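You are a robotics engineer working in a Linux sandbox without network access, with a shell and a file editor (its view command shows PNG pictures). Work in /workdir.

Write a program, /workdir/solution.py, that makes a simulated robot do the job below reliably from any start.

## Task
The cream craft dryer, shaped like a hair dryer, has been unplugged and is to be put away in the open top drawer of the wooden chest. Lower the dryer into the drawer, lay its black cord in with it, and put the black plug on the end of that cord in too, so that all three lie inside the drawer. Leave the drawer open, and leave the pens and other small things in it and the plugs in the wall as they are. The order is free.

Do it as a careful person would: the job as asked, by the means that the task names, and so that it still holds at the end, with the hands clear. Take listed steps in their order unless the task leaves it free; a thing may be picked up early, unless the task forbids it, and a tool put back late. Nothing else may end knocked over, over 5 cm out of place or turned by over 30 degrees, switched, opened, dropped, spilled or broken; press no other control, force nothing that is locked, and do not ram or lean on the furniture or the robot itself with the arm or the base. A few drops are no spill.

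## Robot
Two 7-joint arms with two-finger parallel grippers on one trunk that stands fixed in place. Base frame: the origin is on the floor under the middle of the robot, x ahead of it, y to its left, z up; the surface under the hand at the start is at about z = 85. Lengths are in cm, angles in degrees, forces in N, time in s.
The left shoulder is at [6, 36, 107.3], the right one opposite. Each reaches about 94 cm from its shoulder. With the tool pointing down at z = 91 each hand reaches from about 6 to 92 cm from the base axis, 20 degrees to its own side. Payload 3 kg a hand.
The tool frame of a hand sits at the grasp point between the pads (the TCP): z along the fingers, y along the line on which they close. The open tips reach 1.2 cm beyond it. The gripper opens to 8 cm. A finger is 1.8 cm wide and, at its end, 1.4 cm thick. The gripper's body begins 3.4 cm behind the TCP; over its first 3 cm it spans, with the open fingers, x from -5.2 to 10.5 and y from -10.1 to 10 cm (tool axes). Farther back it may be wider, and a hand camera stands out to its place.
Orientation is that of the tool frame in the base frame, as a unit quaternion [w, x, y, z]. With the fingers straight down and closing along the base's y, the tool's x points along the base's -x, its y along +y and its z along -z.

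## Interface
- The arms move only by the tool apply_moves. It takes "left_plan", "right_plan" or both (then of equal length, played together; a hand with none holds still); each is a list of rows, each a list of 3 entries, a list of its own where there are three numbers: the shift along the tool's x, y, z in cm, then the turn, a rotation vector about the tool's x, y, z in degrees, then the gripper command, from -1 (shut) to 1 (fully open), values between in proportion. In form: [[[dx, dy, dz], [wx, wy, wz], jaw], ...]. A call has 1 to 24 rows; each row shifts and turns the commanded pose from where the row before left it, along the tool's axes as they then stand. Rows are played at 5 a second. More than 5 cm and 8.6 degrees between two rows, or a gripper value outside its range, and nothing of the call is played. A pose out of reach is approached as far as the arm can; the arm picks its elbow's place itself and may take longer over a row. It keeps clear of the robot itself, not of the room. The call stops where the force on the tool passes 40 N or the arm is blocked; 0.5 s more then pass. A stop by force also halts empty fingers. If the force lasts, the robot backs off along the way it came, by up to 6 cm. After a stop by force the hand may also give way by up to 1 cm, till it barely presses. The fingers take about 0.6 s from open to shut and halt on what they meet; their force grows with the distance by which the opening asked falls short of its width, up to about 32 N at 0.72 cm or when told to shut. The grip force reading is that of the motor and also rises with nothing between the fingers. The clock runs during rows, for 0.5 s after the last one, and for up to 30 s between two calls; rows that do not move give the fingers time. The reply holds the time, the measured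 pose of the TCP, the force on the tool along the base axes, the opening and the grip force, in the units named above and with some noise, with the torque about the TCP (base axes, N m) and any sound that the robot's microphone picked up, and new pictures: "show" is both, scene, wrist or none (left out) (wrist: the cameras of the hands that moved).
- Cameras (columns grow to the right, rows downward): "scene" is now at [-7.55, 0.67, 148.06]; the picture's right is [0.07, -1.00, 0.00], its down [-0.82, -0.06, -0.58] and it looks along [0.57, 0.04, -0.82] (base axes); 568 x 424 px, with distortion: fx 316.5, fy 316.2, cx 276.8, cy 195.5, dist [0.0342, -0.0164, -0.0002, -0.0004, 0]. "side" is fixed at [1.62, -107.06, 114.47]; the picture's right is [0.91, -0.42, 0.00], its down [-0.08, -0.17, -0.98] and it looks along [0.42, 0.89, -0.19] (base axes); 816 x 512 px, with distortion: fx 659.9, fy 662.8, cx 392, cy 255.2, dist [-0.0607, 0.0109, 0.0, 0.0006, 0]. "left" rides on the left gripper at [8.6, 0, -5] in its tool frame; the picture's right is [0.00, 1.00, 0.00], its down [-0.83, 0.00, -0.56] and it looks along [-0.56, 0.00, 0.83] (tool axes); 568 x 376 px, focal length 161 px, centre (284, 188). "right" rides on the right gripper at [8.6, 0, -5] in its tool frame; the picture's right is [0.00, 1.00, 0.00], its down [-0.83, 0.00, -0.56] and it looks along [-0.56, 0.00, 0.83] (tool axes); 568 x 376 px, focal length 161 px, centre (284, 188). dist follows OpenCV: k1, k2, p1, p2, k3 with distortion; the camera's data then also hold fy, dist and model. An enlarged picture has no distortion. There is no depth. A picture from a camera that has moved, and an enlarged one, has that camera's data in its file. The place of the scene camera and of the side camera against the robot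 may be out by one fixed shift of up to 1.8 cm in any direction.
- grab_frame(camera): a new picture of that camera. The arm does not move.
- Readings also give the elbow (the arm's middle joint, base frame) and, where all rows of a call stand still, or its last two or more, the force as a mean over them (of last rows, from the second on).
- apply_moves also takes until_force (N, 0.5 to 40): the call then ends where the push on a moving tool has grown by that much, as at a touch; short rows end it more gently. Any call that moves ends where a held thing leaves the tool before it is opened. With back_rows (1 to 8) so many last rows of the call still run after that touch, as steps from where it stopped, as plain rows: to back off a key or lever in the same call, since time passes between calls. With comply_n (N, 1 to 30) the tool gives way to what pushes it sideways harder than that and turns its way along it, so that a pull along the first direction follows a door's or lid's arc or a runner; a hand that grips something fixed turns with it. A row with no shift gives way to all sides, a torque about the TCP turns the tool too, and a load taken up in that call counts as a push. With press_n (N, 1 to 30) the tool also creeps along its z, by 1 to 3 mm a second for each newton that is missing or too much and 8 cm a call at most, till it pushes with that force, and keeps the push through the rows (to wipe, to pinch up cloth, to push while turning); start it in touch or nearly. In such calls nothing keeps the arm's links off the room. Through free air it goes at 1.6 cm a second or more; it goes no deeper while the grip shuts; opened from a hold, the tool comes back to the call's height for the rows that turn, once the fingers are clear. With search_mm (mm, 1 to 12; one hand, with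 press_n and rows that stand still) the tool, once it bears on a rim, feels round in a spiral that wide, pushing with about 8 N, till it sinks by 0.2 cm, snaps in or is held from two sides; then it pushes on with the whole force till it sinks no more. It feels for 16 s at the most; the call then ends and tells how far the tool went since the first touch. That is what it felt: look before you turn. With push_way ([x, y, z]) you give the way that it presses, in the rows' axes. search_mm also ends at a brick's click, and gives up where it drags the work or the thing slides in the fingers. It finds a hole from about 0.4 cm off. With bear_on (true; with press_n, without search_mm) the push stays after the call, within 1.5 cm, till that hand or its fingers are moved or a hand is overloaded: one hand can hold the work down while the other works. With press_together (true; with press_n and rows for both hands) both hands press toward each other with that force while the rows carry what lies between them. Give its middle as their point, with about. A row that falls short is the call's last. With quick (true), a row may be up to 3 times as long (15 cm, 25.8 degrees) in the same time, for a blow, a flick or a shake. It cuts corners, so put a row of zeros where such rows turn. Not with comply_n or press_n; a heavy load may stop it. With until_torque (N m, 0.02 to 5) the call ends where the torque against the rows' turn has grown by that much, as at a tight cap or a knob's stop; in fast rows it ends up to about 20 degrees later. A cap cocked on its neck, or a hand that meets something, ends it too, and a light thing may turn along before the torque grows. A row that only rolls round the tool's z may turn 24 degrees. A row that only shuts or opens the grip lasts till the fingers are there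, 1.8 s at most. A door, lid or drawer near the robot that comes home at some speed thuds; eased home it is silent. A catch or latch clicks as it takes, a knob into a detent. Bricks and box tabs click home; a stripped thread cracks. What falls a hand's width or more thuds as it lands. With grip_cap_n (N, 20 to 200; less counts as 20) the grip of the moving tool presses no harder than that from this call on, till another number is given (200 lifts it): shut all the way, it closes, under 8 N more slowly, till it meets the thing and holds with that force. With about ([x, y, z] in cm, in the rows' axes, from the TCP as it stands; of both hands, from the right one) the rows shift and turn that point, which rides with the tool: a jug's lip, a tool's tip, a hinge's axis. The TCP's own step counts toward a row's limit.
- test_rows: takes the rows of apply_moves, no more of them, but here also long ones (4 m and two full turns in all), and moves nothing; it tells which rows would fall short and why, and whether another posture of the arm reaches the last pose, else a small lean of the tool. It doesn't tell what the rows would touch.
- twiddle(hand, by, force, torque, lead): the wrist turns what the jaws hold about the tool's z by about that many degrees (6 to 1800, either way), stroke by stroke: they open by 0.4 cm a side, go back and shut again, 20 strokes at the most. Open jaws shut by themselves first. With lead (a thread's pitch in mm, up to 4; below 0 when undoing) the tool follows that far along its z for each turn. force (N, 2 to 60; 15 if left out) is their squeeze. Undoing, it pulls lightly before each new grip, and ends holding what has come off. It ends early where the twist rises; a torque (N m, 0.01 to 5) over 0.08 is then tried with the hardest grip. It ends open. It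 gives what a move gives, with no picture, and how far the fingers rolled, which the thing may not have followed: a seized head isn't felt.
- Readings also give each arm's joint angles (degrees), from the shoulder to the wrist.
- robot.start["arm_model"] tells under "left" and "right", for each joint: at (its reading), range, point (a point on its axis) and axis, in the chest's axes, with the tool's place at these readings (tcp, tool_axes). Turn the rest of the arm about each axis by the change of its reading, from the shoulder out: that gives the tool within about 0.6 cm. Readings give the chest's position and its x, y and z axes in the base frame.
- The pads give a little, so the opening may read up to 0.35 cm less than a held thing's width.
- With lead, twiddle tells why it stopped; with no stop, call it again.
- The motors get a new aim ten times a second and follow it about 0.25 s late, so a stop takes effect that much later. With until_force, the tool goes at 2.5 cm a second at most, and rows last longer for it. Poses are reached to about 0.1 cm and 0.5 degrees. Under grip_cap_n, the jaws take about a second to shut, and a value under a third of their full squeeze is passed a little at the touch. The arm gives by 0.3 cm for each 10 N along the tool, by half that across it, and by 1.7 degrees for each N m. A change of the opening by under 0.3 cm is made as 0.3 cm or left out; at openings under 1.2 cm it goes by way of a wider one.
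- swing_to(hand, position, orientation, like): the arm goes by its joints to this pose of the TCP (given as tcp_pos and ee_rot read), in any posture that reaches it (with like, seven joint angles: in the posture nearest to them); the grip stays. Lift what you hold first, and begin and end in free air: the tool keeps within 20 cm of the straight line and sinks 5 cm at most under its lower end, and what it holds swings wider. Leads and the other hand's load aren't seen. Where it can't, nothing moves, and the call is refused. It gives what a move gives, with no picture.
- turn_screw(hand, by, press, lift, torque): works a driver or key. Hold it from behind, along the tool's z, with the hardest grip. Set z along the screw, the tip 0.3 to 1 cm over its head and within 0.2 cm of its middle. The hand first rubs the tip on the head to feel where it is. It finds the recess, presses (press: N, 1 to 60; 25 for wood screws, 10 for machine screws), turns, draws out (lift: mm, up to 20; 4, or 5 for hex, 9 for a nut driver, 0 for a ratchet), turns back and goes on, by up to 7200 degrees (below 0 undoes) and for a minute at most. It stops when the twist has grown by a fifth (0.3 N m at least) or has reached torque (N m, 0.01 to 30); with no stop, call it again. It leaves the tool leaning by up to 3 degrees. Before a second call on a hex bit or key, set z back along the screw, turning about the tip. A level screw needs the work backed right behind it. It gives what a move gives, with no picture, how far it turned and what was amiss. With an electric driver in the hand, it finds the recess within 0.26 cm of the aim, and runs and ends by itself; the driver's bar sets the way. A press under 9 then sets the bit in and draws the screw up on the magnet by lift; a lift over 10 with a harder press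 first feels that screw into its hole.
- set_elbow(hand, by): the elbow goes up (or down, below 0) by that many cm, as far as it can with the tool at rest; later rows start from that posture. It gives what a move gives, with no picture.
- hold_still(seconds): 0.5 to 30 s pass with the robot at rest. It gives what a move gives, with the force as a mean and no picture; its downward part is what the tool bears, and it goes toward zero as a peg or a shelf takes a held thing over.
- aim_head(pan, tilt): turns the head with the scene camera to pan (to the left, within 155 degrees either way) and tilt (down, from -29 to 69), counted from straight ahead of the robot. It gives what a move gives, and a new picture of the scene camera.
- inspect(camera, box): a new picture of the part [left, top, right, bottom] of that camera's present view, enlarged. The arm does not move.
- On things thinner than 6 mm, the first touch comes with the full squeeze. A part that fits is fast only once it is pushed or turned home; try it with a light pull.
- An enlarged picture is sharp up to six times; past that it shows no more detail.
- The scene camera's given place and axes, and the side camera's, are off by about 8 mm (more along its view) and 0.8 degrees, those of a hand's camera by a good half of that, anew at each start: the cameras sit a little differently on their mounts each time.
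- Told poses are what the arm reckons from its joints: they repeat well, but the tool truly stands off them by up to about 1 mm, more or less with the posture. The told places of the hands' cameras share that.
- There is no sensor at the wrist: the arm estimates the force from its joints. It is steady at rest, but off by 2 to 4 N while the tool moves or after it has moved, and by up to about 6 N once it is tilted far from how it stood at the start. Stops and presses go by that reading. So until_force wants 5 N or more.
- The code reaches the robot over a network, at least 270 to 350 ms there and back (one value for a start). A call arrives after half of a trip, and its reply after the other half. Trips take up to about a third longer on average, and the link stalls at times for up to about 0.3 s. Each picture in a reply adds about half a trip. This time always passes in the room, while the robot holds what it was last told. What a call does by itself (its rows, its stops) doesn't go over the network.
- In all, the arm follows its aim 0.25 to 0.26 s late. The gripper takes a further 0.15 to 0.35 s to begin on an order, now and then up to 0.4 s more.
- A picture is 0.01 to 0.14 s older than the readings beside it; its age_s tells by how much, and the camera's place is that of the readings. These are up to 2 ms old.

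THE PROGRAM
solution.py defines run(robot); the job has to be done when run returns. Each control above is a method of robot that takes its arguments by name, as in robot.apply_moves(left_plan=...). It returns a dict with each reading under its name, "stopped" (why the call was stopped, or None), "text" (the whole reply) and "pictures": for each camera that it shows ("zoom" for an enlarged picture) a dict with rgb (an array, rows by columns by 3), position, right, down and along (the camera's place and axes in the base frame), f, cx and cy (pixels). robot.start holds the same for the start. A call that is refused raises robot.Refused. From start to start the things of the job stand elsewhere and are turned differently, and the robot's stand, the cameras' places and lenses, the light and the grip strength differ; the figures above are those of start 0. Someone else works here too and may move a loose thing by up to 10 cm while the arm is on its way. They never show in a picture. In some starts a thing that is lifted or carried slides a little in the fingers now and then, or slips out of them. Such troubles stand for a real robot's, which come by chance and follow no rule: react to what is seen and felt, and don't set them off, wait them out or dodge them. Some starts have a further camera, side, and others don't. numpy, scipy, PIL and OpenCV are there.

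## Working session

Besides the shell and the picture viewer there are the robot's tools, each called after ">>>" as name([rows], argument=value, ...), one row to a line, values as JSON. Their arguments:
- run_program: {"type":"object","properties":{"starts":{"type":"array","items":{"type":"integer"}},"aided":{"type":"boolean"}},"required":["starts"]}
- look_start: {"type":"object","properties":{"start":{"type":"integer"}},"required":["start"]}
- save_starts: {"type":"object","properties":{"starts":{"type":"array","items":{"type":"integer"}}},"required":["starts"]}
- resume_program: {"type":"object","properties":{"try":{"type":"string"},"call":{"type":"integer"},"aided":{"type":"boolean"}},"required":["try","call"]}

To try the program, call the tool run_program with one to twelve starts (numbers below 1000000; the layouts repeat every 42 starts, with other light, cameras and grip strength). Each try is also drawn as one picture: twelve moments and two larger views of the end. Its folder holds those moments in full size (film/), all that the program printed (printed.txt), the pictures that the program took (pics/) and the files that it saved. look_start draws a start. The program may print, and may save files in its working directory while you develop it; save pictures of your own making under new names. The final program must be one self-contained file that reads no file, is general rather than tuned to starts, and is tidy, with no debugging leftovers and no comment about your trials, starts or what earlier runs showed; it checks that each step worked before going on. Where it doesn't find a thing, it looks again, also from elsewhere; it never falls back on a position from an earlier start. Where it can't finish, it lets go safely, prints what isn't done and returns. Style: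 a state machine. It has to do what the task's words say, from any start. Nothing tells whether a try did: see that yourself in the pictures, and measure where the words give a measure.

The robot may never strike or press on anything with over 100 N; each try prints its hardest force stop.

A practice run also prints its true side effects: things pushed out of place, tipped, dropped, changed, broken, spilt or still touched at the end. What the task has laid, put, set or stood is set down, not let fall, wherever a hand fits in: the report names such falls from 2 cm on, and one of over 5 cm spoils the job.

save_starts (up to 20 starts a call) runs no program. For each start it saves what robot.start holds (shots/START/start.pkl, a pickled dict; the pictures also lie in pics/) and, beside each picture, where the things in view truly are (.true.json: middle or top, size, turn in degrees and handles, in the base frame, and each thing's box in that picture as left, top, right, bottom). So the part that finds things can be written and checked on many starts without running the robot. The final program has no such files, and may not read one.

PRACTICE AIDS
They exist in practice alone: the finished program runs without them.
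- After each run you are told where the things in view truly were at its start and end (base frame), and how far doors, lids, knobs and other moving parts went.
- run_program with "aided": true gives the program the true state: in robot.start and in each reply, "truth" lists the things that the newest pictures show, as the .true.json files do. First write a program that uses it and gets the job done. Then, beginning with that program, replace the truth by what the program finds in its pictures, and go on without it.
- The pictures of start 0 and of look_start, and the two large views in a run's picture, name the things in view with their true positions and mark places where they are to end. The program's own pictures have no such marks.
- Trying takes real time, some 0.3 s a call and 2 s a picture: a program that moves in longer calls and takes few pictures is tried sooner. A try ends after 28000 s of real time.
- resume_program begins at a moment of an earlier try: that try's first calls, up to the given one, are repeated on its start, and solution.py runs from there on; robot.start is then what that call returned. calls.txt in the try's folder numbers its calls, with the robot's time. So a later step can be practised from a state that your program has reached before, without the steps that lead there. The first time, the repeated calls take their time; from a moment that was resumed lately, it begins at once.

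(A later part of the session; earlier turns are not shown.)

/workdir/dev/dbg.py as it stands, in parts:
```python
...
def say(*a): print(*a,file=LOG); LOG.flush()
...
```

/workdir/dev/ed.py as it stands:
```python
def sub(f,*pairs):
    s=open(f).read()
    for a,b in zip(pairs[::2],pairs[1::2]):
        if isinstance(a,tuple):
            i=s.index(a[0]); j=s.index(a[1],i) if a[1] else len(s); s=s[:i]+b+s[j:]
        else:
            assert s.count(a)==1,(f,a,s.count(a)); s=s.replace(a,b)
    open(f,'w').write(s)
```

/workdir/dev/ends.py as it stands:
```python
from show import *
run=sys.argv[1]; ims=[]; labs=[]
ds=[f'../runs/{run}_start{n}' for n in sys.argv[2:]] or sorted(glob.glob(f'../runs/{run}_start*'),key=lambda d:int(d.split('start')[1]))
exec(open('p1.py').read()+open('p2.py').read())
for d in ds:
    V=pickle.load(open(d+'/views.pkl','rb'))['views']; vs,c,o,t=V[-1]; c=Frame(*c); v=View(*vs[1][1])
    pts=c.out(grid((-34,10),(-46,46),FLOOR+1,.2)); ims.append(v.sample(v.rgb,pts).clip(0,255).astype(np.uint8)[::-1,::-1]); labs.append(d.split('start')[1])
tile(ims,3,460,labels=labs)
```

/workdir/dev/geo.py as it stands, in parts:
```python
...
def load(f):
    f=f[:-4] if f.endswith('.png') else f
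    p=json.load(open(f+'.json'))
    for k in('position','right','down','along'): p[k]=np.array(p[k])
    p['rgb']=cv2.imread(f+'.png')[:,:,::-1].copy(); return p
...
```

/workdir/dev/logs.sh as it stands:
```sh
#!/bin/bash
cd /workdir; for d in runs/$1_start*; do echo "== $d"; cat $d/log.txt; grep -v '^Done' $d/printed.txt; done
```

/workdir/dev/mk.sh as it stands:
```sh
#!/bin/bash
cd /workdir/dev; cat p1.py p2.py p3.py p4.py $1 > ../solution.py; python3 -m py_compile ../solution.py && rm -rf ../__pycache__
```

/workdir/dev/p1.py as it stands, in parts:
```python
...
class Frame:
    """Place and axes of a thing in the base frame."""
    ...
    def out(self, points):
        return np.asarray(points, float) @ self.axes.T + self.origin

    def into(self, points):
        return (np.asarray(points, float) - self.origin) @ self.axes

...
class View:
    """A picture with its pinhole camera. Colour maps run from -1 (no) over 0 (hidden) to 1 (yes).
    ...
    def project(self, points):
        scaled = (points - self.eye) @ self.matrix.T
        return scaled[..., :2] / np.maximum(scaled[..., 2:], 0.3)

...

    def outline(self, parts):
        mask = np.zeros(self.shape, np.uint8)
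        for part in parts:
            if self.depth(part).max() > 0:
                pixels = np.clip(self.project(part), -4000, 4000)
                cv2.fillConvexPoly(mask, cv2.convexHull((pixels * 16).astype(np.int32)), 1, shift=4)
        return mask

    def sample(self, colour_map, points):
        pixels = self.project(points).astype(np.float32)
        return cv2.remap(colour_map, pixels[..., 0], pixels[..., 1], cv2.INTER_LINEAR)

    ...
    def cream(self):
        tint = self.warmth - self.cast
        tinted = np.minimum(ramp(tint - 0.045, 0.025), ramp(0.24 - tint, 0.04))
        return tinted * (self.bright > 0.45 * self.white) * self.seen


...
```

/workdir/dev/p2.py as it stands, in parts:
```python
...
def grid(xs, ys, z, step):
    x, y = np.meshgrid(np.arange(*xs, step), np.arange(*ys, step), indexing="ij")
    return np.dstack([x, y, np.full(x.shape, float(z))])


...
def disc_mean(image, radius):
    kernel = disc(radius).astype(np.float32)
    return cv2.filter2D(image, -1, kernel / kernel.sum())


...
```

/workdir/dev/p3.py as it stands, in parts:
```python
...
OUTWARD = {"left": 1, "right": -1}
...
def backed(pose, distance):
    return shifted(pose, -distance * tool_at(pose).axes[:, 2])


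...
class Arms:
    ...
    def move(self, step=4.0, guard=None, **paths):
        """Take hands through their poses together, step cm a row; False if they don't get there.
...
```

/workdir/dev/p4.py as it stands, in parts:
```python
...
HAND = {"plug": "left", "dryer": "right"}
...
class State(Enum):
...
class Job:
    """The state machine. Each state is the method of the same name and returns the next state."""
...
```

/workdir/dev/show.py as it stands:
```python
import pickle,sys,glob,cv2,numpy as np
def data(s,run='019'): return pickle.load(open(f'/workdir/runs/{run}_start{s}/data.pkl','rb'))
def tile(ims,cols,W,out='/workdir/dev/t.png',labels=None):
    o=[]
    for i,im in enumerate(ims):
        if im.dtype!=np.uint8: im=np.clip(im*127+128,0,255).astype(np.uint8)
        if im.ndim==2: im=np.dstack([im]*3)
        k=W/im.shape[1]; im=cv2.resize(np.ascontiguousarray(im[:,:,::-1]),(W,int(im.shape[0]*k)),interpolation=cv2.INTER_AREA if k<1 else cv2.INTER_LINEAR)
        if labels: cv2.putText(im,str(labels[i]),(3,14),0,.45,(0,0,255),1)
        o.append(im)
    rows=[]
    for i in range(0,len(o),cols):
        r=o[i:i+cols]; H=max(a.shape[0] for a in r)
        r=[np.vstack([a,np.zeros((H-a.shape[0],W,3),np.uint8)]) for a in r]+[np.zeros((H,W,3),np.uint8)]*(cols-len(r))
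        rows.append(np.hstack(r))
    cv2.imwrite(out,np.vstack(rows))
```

```bash
cd /workdir/dev; ./logs.sh 028
```

```text
== runs/028_start10
  plug (1.8 13.8 1.8|-27 0 0) off [-0.3  0.2  0.2] w 3.6 
  dryer (22.6 -20.3 6.6|-0 14 0) off [ 0.1 -0.1  0.4] w 7.2 
  rel l (-5.5 23.7 -18.3|-15 4 -0) q56 4 -1 W [-16, 23, 2] bx -15 
  rel r (-5.6 -18.3 -16.4|0 14 0) q56 70 16 W [-19, -17, 2] bx -20  pencil1 3.1 8;
  d p SURVEY@13 p p TAKE_P@24 d d TAKE_D@31 CARRY@32 LOWER@33 SET_DO@49 p FIND@52 d FIND@54 CHECK@61 t=133
  END pencil1 3.1 8; cordtop 67.6 plug (-4.0 23.6 -19.4|) ok
== runs/028_start14
  plug (3.2 4.7 1.8|-103 0 0) off [-0.   0.  -0.2] w 6.19 MISSED
  plug (3.3 4.7 1.8|-101 0 0) off [-0.1  0.  -0.2] w 3.56 
  dryer (22.4 -20.4 6.5|-0 10 0) off [0.1 0.1 0.3] w 7.2 
  rel l (-5.7 23.7 -19.6|-15 4 0) q56 4 -9 W [-16, 24, 0] bx -16 
  rel r (-5.8 -17.3 -16.1|-1 10 0) q56 -43 2 W [-12, -26, 4] bx -4  pencil1 1.4 -6;
  d p SURVEY@13 p p TAKE_P@27 p FIND@30 p p TAKE_P@43 d d TAKE_D@50 CARRY@51 LOWER@52 SET_DO@68 p FIND@71 d FIND@73 CHECK@80 t=170
  END pencil1 1.4 -6; cordtop 66.6 plug (-6.2 23.0 -19.3|) ok
== runs/028_start15
  plug (21.1 14.8 2.0|-22 0 5) off [ 0.2 -0.  -0.1] w 3.59 
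  dryer (22.7 -20.3 6.7|0 10 0) off [0.1 0.1 0.5] w 7.19 
  rel l (-5.6 23.6 -19.4|-15 4 -0) q56 12 -9 W [-16, 21, 1] bx -14 
  rel r (-5.6 -18.3 -17.0|1 10 1) q56 -49 7 W [-11, -27, 3] bx -3 
  d p SURVEY@13 p p TAKE_P@24 d d TAKE_D@31 CARRY@32 LOWER@33 SET_DO@45 p FIND@48 d FIND@50 CHECK@57 t=129
  END cordtop 67.8 plug (-5.7 23.4 -19.3|) ok
== runs/028_start17
  plug (2.9 20.5 1.8|50 0 0) off [ 0.8  0.7 -0.3] w 3.74 
  dryer (22.2 -19.7 6.5|-1 10 0) off [ 0.1 -0.   0.3] w 7.16 
  rel l (-5.7 23.6 -19.5|15 4 0) q56 9 -8 W [-16, 22, 0] bx -14  pencil0 0.3 -3;
  rel r (-5.8 -17.2 -17.2|-0 10 -0) q56 -52 10 W [-10, -26, 3] bx -3  pencil0 0.4 -3;
  d p SURVEY@13 p p TAKE_P@24 d d TAKE_D@31 CARRY@32 LOWER@33 SET_DO@45 p FIND@48 d FIND@50 CHECK@57 t=131
  END pencil0 0.4 -3; cordtop 65.6 plug (-6.4 23.3 -19.5|) ok
== runs/028_start18
  plug (17.2 14.9 1.9|-89 0 10) off [-0.  -0.4 -0.2] w 3.55 
  dryer (22.4 -19.6 6.5|-1 10 0) off [0.  0.  0.3] w 7.18 
  STOP 32 70.6 stopped in row 2 (right hand): the held thing left the tool; ('l', [8.7, 14.3, 6.4], [0.1, -0.7, 2.3], 3.55) ('r', [11.5, -17.2, 10.8], [0.6, -0.9, 7.8], 1.31)
  d p SURVEY@13 p p TAKE_P@24 d d TAKE_D@31 CARRY@36 !d !d !d !d !d d FIND@40 TAKE_D@43 !d !d !d !d !d d FIND@47 TAKE_D@50 !d !d !d !d !d d FIND@54 TAKE_D@57 !d !d !d !d !d d FIND@61 TAKE_D@64 !d !d !d !d !d d FIND@68 TAKE_D@71 !d !d !d !d !d d FIND@75 TAKE_D@78 !d !d !d !d !d d FIND@82 TAKE_D@85 !d !d !d !d !d d FIND@89 TAKE_D@92 !d !d !d !d !d d FIND@96 TAKE_D@99 !d !d !d !d !d d FIND@103 GIVE_U@110 t=262
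  END cordtop 89.2 plug (5.3 14.8 1.8|) OUTSIDE plug cord dryer
Not done. Not seen inside the drawer: cord, dryer, plug
== runs/028_start20
  plug (19.2 17.6 2.1|-79 0 25) off [-0.2  0.4  0.1] w 3.71 
  dryer (22.2 -19.5 6.5|-1 10 0) off [0.  0.  0.3] w 7.21 
  rel l (-4.9 25.7 -17.9|-15 4 -0) q56 4 -5 W [-15, 25, 2] bx -15  pencil0 0.4 0;
  rel r (-6.0 -17.2 -17.1|0 10 0) q56 -57 4 W [-10, -26, 3] bx -3  pencil1 1.3 -5; pencil0 0.4 0;
  d p SURVEY@13 p p p TAKE_P@29 d d TAKE_D@36 CARRY@37 LOWER@38 SET_DO@52 p FIND@55 d FIND@57 CHECK@64 t=146
  END pencil1 1.3 -5; pencil0 0.4 0; cordtop 65.6 plug (-4.3 25.3 -19.5|) ok
== runs/028_start21
  plug (20.0 13.8 2.2|-115 5 10) off [-0.   0.1  0.1] w 3.57 
  dryer (22.6 -20.2 6.5|-1 10 0) off [ 0.2 -0.   0.3] w 7.17 
  rel l (-5.8 23.6 -19.3|-15 4 0) q56 2 -8 W [-16, 24, 1] bx -16 
  rel r (-5.7 -17.4 -17.2|1 10 -0) q56 -60 6 W [-10, -26, 3] bx -2 
  d p SURVEY@13 p p p p TAKE_P@31 d d TAKE_D@38 CARRY@39 LOWER@40 SET_DO@52 p FIND@55 d FIND@57 CHECK@64 t=151
  END cordtop 67.0 plug (-3.6 25.3 -19.4|) ok
== runs/028_start22
  plug (1.2 -0.2 1.8|-81 0 0) off [-0.   0.3 -0.1] w 3.59 
  dryer (22.3 -19.5 6.5|-0 10 0) off [0.2 0.2 0.3] w 7.18 
  rel l (-6.0 23.7 -19.7|-15 4 -0) q56 7 -8 W [-16, 22, 0] bx -15 
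  rel r (-5.9 -17.3 -16.5|0 10 0) q56 -46 8 W [-11, -26, 4] bx -4  pencil1 0.6 2;
  d p SURVEY@13 p p TAKE_P@24 d d TAKE_D@31 CARRY@32 LOWER@33 SET_DO@47 p FIND@50 d FIND@52 CHECK@59 t=135
  END pencil1 0.6 2; cordtop 70.9 plug (-5.5 22.9 -19.4|) ok
== runs/028_start23
  plug (12.6 16.6 2.1|-101 0 5) off [-0.  -0.2 -0.1] w 3.56 
  dryer (22.2 -19.8 6.6|-0 10 0) off [ 0.2 -0.   0.4] w 7.18 
  rel l (-6.0 22.6 -19.5|-15 4 0) q56 -0 -8 W [-16, 23, 1] bx -17 
  rel r (-5.7 -17.3 -17.1|0 10 0) q56 -58 4 W [-10, -26, 3] bx -2  pencil0 3.6 25;
  d p SURVEY@13 p p TAKE_P@24 d d TAKE_D@31 CARRY@32 LOWER@33 SET_DO@45 p FIND@48 d FIND@50 CHECK@57 t=131
  END pencil0 3.6 25; cordtop 70.4 plug (-3.2 27.1 -19.7|) ok
== runs/028_start24
  plug (24.6 8.5 2.2|-101 5 5) off [0.1 0.3 0.2] w 3.8 
  dryer (22.6 -20.1 6.5|-1 10 0) off [0.1 0.  0.3] w 7.19 
  rel l (-5.6 23.7 -19.1|-15 4 0) q56 0 -1 W [-16, 24, 1] bx -16 
  rel r (-5.8 -17.3 -17.1|-1 10 -0) q56 -38 6 W [-13, -25, 3] bx -6  pencil1 1.5 1;
  d p SURVEY@13 p p p p TAKE_P@32 d d TAKE_D@39 CARRY@40 LOWER@41 SET_DO@53 p FIND@56 d FIND@58 CHECK@65 t=154
  END pencil1 1.5 1; cordtop 65.8 plug (-5.1 23.1 -19.4|) ok
== runs/028_start25
  plug (17.7 12.5 2.1|-83 0 5) off [-0.1  0.7  0.1] w 3.56 
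  dryer (22.7 -20.2 6.5|-0 10 0) off [0.2 0.1 0.3] w 7.18 
  STOP 39 85.9 stopped in row 5 (right hand): the held thing left the tool; ('r', [20.7, -20.2, 10.9], [2.1, 0.9, 13.1], 0.0)
  dryer (22.1 -20.2 6.6|2 10 0) off [ 0.2 -0.   0.4] w 7.18 
  rel l (-5.7 23.7 -19.5|-15 4 0) q56 6 -8 W [-16, 22, 1] bx -14 
  rel r (-5.6 -18.3 -17.0|1 10 -0) q56 -53 10 W [-10, -27, 3] bx -2  pencil1 1.4 0;
  d p SURVEY@13 p p p p TAKE_P@32 d d TAKE_D@43 d FIND@45 d d TAKE_D@52 CARRY@53 LOWER@54 SET_DO@66 p FIND@69 d FIND@71 CHECK@78 t=177
  END pencil1 1.4 0; cordtop 65.6 plug (-4.8 22.8 -19.5|) ok
== runs/028_start26
  plug (28.2 16.1 1.8|-111 10 25) off [ 0.1  0.4 -0.1] w 3.58 
  dryer (22.1 -20.2 6.6|-0 10 0) off [0.1 0.  0.4] w 7.18 
  rel l (-5.0 24.7 -18.1|-15 4 -0) q56 10 -6 W [-15, 24, 2] bx -14  marker pen 0.6 0;
  rel r (-6.0 -17.3 -16.5|0 10 0) q56 -83 22 W [-9, -26, 4] bx -1  marker pen 0.6 0;
  d p SURVEY@13 p p TAKE_P@24 d d TAKE_D@31 CARRY@32 LOWER@33 SET_DO@51 p FIND@54 d FIND@56 CHECK@63 t=146
  END marker pen 0.6 0; cordtop 66.0 plug (-4.9 24.4 -19.5|) ok
```

```bash
cd /workdir/dev; ls ../runs/028_start18/pics | grep png | sed -n 12,22p | tr '\n' ' '; python3 - <<'EOF'
from t0 import *
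import t0
F=pickle.load(open('../runs/028_start18/views.pkl','rb'))['fits']
ims=[];labs=[]
for f in [f for f in F if f[0]=='dryer'][2:8]:
    print(f[1],f[3].round(1),f[4] and f[4][0].round(1))
f=[f for f in F if f[0]=='dryer'][2]; v=View(*f[2][0]); print(v.white,v.cast)
ims=[v.rgb.clip(0,255).astype(np.uint8),np.dstack([((v.cream()+1)*127).astype(np.uint8)]*3)]
fs=sorted(glob.glob('../runs/028_start18/pics/*right.png')); print([x[-14:] for x in fs[:10]])
ims+=[np.ascontiguousarray(cv2.imread(x)[...,::-1]) for x in (fs[3],fs[6])]
tile(ims,2,568,labels=list('abcd'))
EOF
```

```text
015_zoom.png 018_left.png 019_zoom.png 022_left.png 023_zoom.png 033_right.png 035_right.png 048_right.png 051_scene.png 054_right.png 057_right.png 28 [76.4 -6.  90.5] [77.1 -5.1 91. ]
38 [93.9 -7.  90.5] None
38 [94.   6.5 90.5] None
38 [ 93.9 -22.   90.5] None
38 [ 63.4 -13.5  90.5] None
38 [ 58.4 -27.   90.5] None
185.78214 0.08848288
['/000_right.png', '/005_right.png', '/009_right.png', '/012_right.png', '/033_right.png', '/035_right.png', '/048_right.png', '/054_right.png', '/057_right.png', '/063_right.png']
```

View /workdir/dev/t.png

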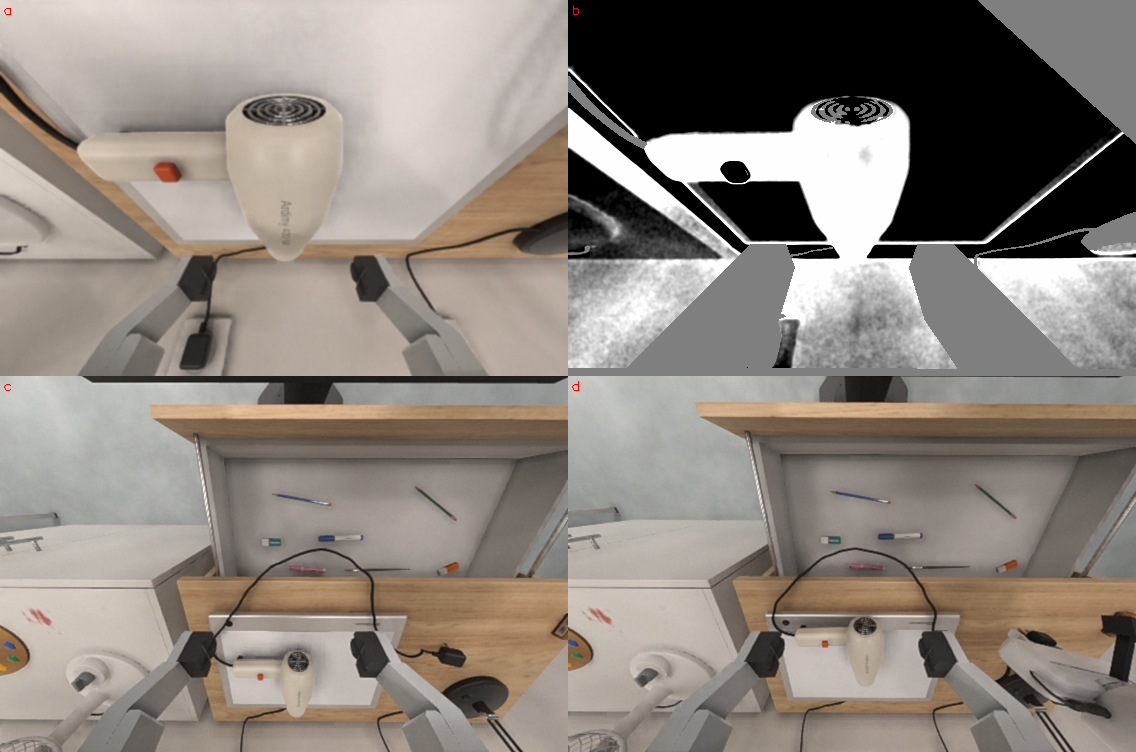

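```bash
cd /workdir/dev; python3 - <<'EOF'
from t0 import *
import t0,json
D=pickle.load(open('../runs/028_start18/views.pkl','rb')); F=D['fits']
f=[f for f in F if f[0]=='dryer' and f[1]==38][0]; v=View(*f[2][0]); print(v.white,v.cast)
G=lambda m:np.dstack([((m+1)*127).astype(np.uint8)]*3)
ims=[G(v.cream())]
c=Frame(*D['views'][0][1]); pts=c.out(grid((-4,42),(-45,45),5.5,.5)); cr=v.sample(v.cream(),pts); sc=disc_mean(cr,6)-.5*np.maximum(disc_mean(cr,24),0)
ims+=[cv2.resize(G(cr),None,fx=3,fy=3),cv2.resize(G(sc.clip(-1,1)),None,fx=3,fy=3)]
ims+=[np.ascontiguousarray(cv2.imread('../runs/028_start18/pics/054_right.png')[...,::-1])]
tile(ims,2,500,labels=list('abcd'))
EOF
```

```text
185.78214 0.08848288
```

View /workdir/dev/t.png

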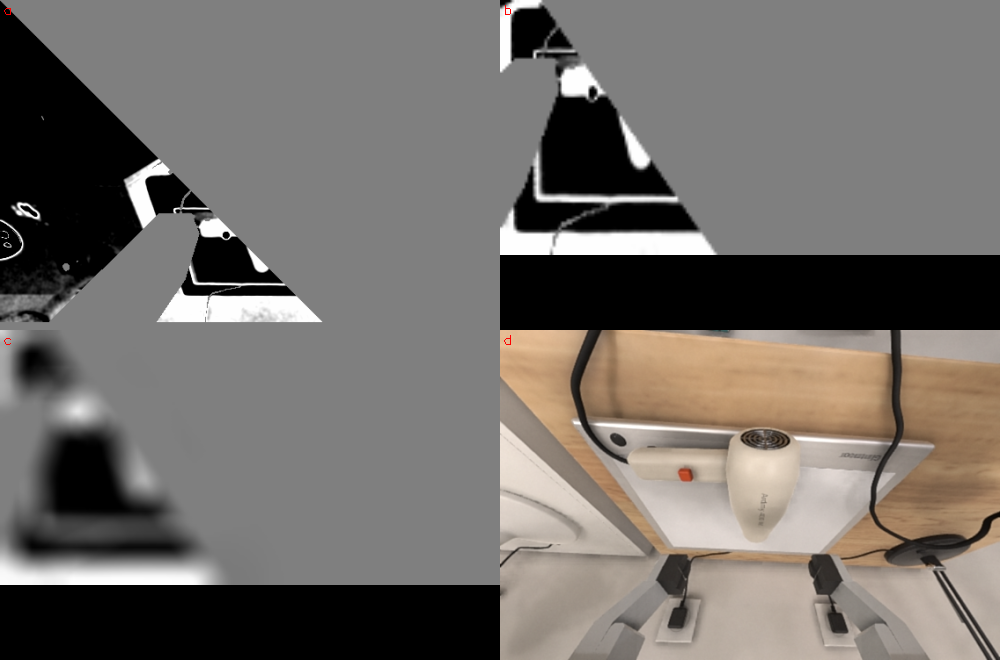

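```bash
cd /workdir/dev; cat > /tmp/e.py <<'EOF'
import sys; sys.path.insert(0,'/workdir/dev')
from ed import sub
sub('p1.py',('    def outline(self, parts):','    def sample('),'''    def in_front(self, part):
        """What is left of a convex part when it is cut off just in front of the lens."""
        depth = self.depth(part)[:, None] - 1.0
        ahead = depth[:, 0] > 0
        if ahead.all():
            return part
        share = depth[ahead, None] / (depth[ahead, None] - depth[~ahead])
        cuts = (1 - share) * part[ahead, None] + share * part[~ahead]
        return np.vstack([part[ahead], cuts.reshape(-1, 3)])

    def outline(self, parts):
        mask = np.zeros(self.shape, np.uint8)
        for part in map(self.in_front, parts):
            if len(part):
                cv2.fillConvexPoly(mask, cv2.convexHull((self.project(part) * 16).astype(np.int32)), 1, shift=4)
        return mask

''')
EOF
python3 /tmp/e.py; head -8 t0.py; python3 - <<'EOF'
from t0 import *
import time
D=pickle.load(open('../runs/028_start18/views.pkl','rb')); F=D['fits']
ims=[]
fs=[[f for f in F if f[0]=='dryer' and f[1]==c][0] for c in sorted({f[1] for f in F if f[0]=='dryer'})[1:5]]
for f in fs:
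    t=time.time(); v=View(*f[2][0]); print(f[1],time.time()-t,[len(p) for p in f[2][0][2]])
    ims.append((v.rgb*(.5+.5*v.seen[...,None])).clip(0,255).astype(np.uint8))
tile(ims,4,350,labels=[str(f[1]) for f in fs])
EOF
python3 ends.py 028 23 10 22 >/dev/null; cp t.png u.png; python3 - <<'EOF'
import sys; sys.path.insert(0,'/workdir/dev')
from t0 import *
D=pickle.load(open('../runs/028_start18/views.pkl','rb')); F=D['fits']
fs=[[f for f in F if f[0]=='dryer' and f[1]==c][0] for c in sorted({f[1] for f in F if f[0]=='dryer'})[2:5]]
ims=[]
for f in fs:
    v=View(*f[2][0]); ims.append((v.rgb*(.5+.5*v.seen[...,None])).clip(0,255).astype(np.uint8))
tile(ims,3,460,labels=[str(f[1]) for f in fs])
a=cv2.imread('t.png'); b=cv2.imread('u.png'); cv2.imwrite('t.png',np.vstack([a,b]))
EOF
```

```text
from show import *
exec(open('p1.py').read()+open('p2.py').read())
S=(4,5,6,9,13,16,19,26,30,33)
def tool(o,h): q=o[h+'_ee_rot']; return Frame(o[h+'_tcp_pos'],Rotation.from_quat([*q[1:],q[0]]).as_matrix())
class Run:
    def __init__(s,n):
        s.D=D=data(n); s.n=n; s.O=D['O']
        s.c={h:pad_correction([D['start']['pictures'][h],D['over']['pictures'][h]],tool(D['over'],h)) for h in('left','right')}
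26 0.182448148727417 [1512, 504, 8, 12, 12]
28 0.13013315200805664 [1512, 504, 8, 12, 12]
38 0.02960515022277832 [1512, 504, 8, 12, 12]
40 0.03336453437805176 [1512, 504, 1512, 504]
```

View /workdir/dev/t.png

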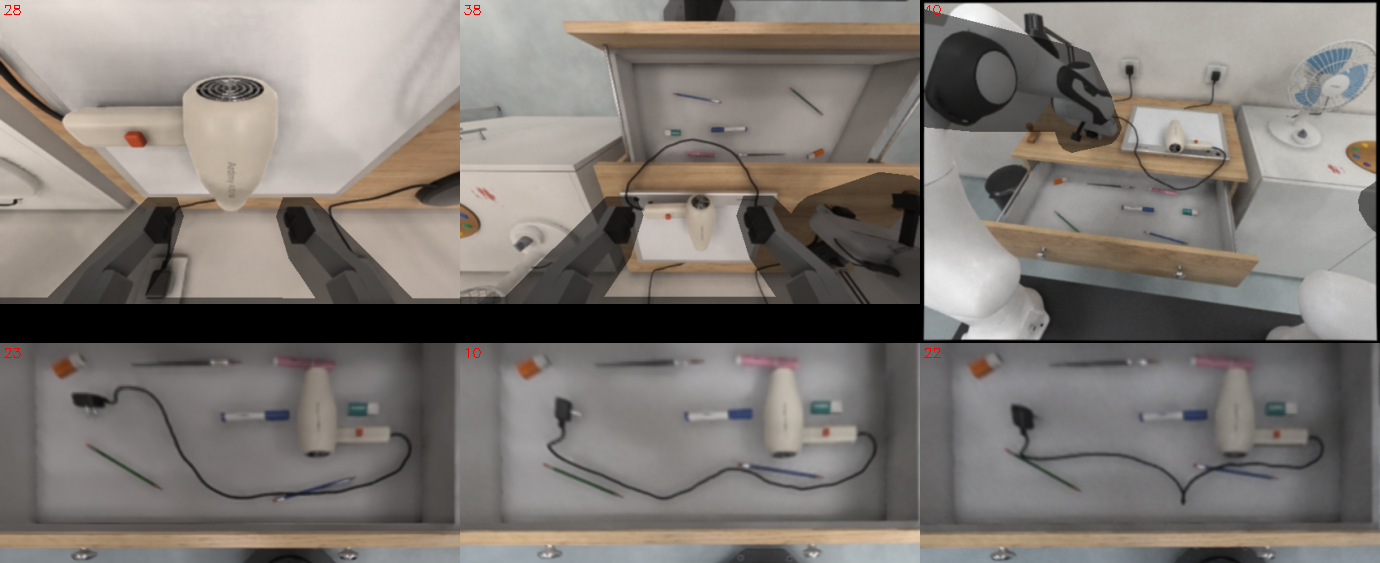

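```bash
cd /workdir/dev; cat > e5.py <<'EOF'

def carry(j):
    R=j.robot; P=j.place
    def pp():
        for c in('left','right','scene'): R.grab_frame(camera=c)
        return {n:np.array([*R.T[n]['centre'][:2],R.T[n]['yaw']]) for n in('pencil0','pencil1','marker pen')}
    def diff(a,b): return ' '.join('%.1f/%.0f'%(np.hypot(*(a[n]-b[n])[:2]),abs((a[n][2]-b[n][2]+90)%180-90)) for n in a)
    rest={t:backed(j.routes[t][-1],2.2) for t in HAND}; order='ABCE'; k=int(abs(R.start['left_tcp_pos'][0])*100)%4
    for v in order[k:]+order[:k]:
        W={}
        for t,side in HAND.items():
            x,y,z=j.chest.into(rest[t][:3]); a=rest[t][3:]; s=OUTWARD[side]; f=-14 if s>0 else -16
            if v=='E': y=27 if s>0 else -19.5
            m=(15 if s>0 else -13)
            W[side]={'A':[(-10,y,9),(-10,y,-1),(-10,y,-7)],'B':[(f,y,9),(f,y,-1),(-12,y,-7)],'C':[(f,m,12),(f,m+.35*(y-m),1),(-12,m+.6*(y-m),-7)]}['A' if v=='E' else v]
            W[side]=[P(*p,*a) for p in W[side]]+[backed(P(x,y,z,*a),3),P(x,y,z,*a)]
        if not j.arms.move(step=2,guard=10,**{s:w[:1] for s,w in W.items()}): break
        a=pp()
        if not j.arms.move(step=2,guard=10,**{s:w[1:] for s,w in W.items()}): break
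        b=pp(); c=R.T['craft dryer cord']
        if not j.arms.move(step=2,guard=10,**{s:w[-2::-1] for s,w in W.items()}): break
        say('V',v,diff(a,b),'|',diff(a,pp()),'top',c['top_z'],'xmin %.0f'%(min(p[0] for p in c['corners'])-j.chest.origin[0]))
    return State.END
Job.carry=carry
EOF
cat dbg.py e5.py > /tmp/x.py; ./mk.sh /tmp/x.py
```

```text
(no output)
```

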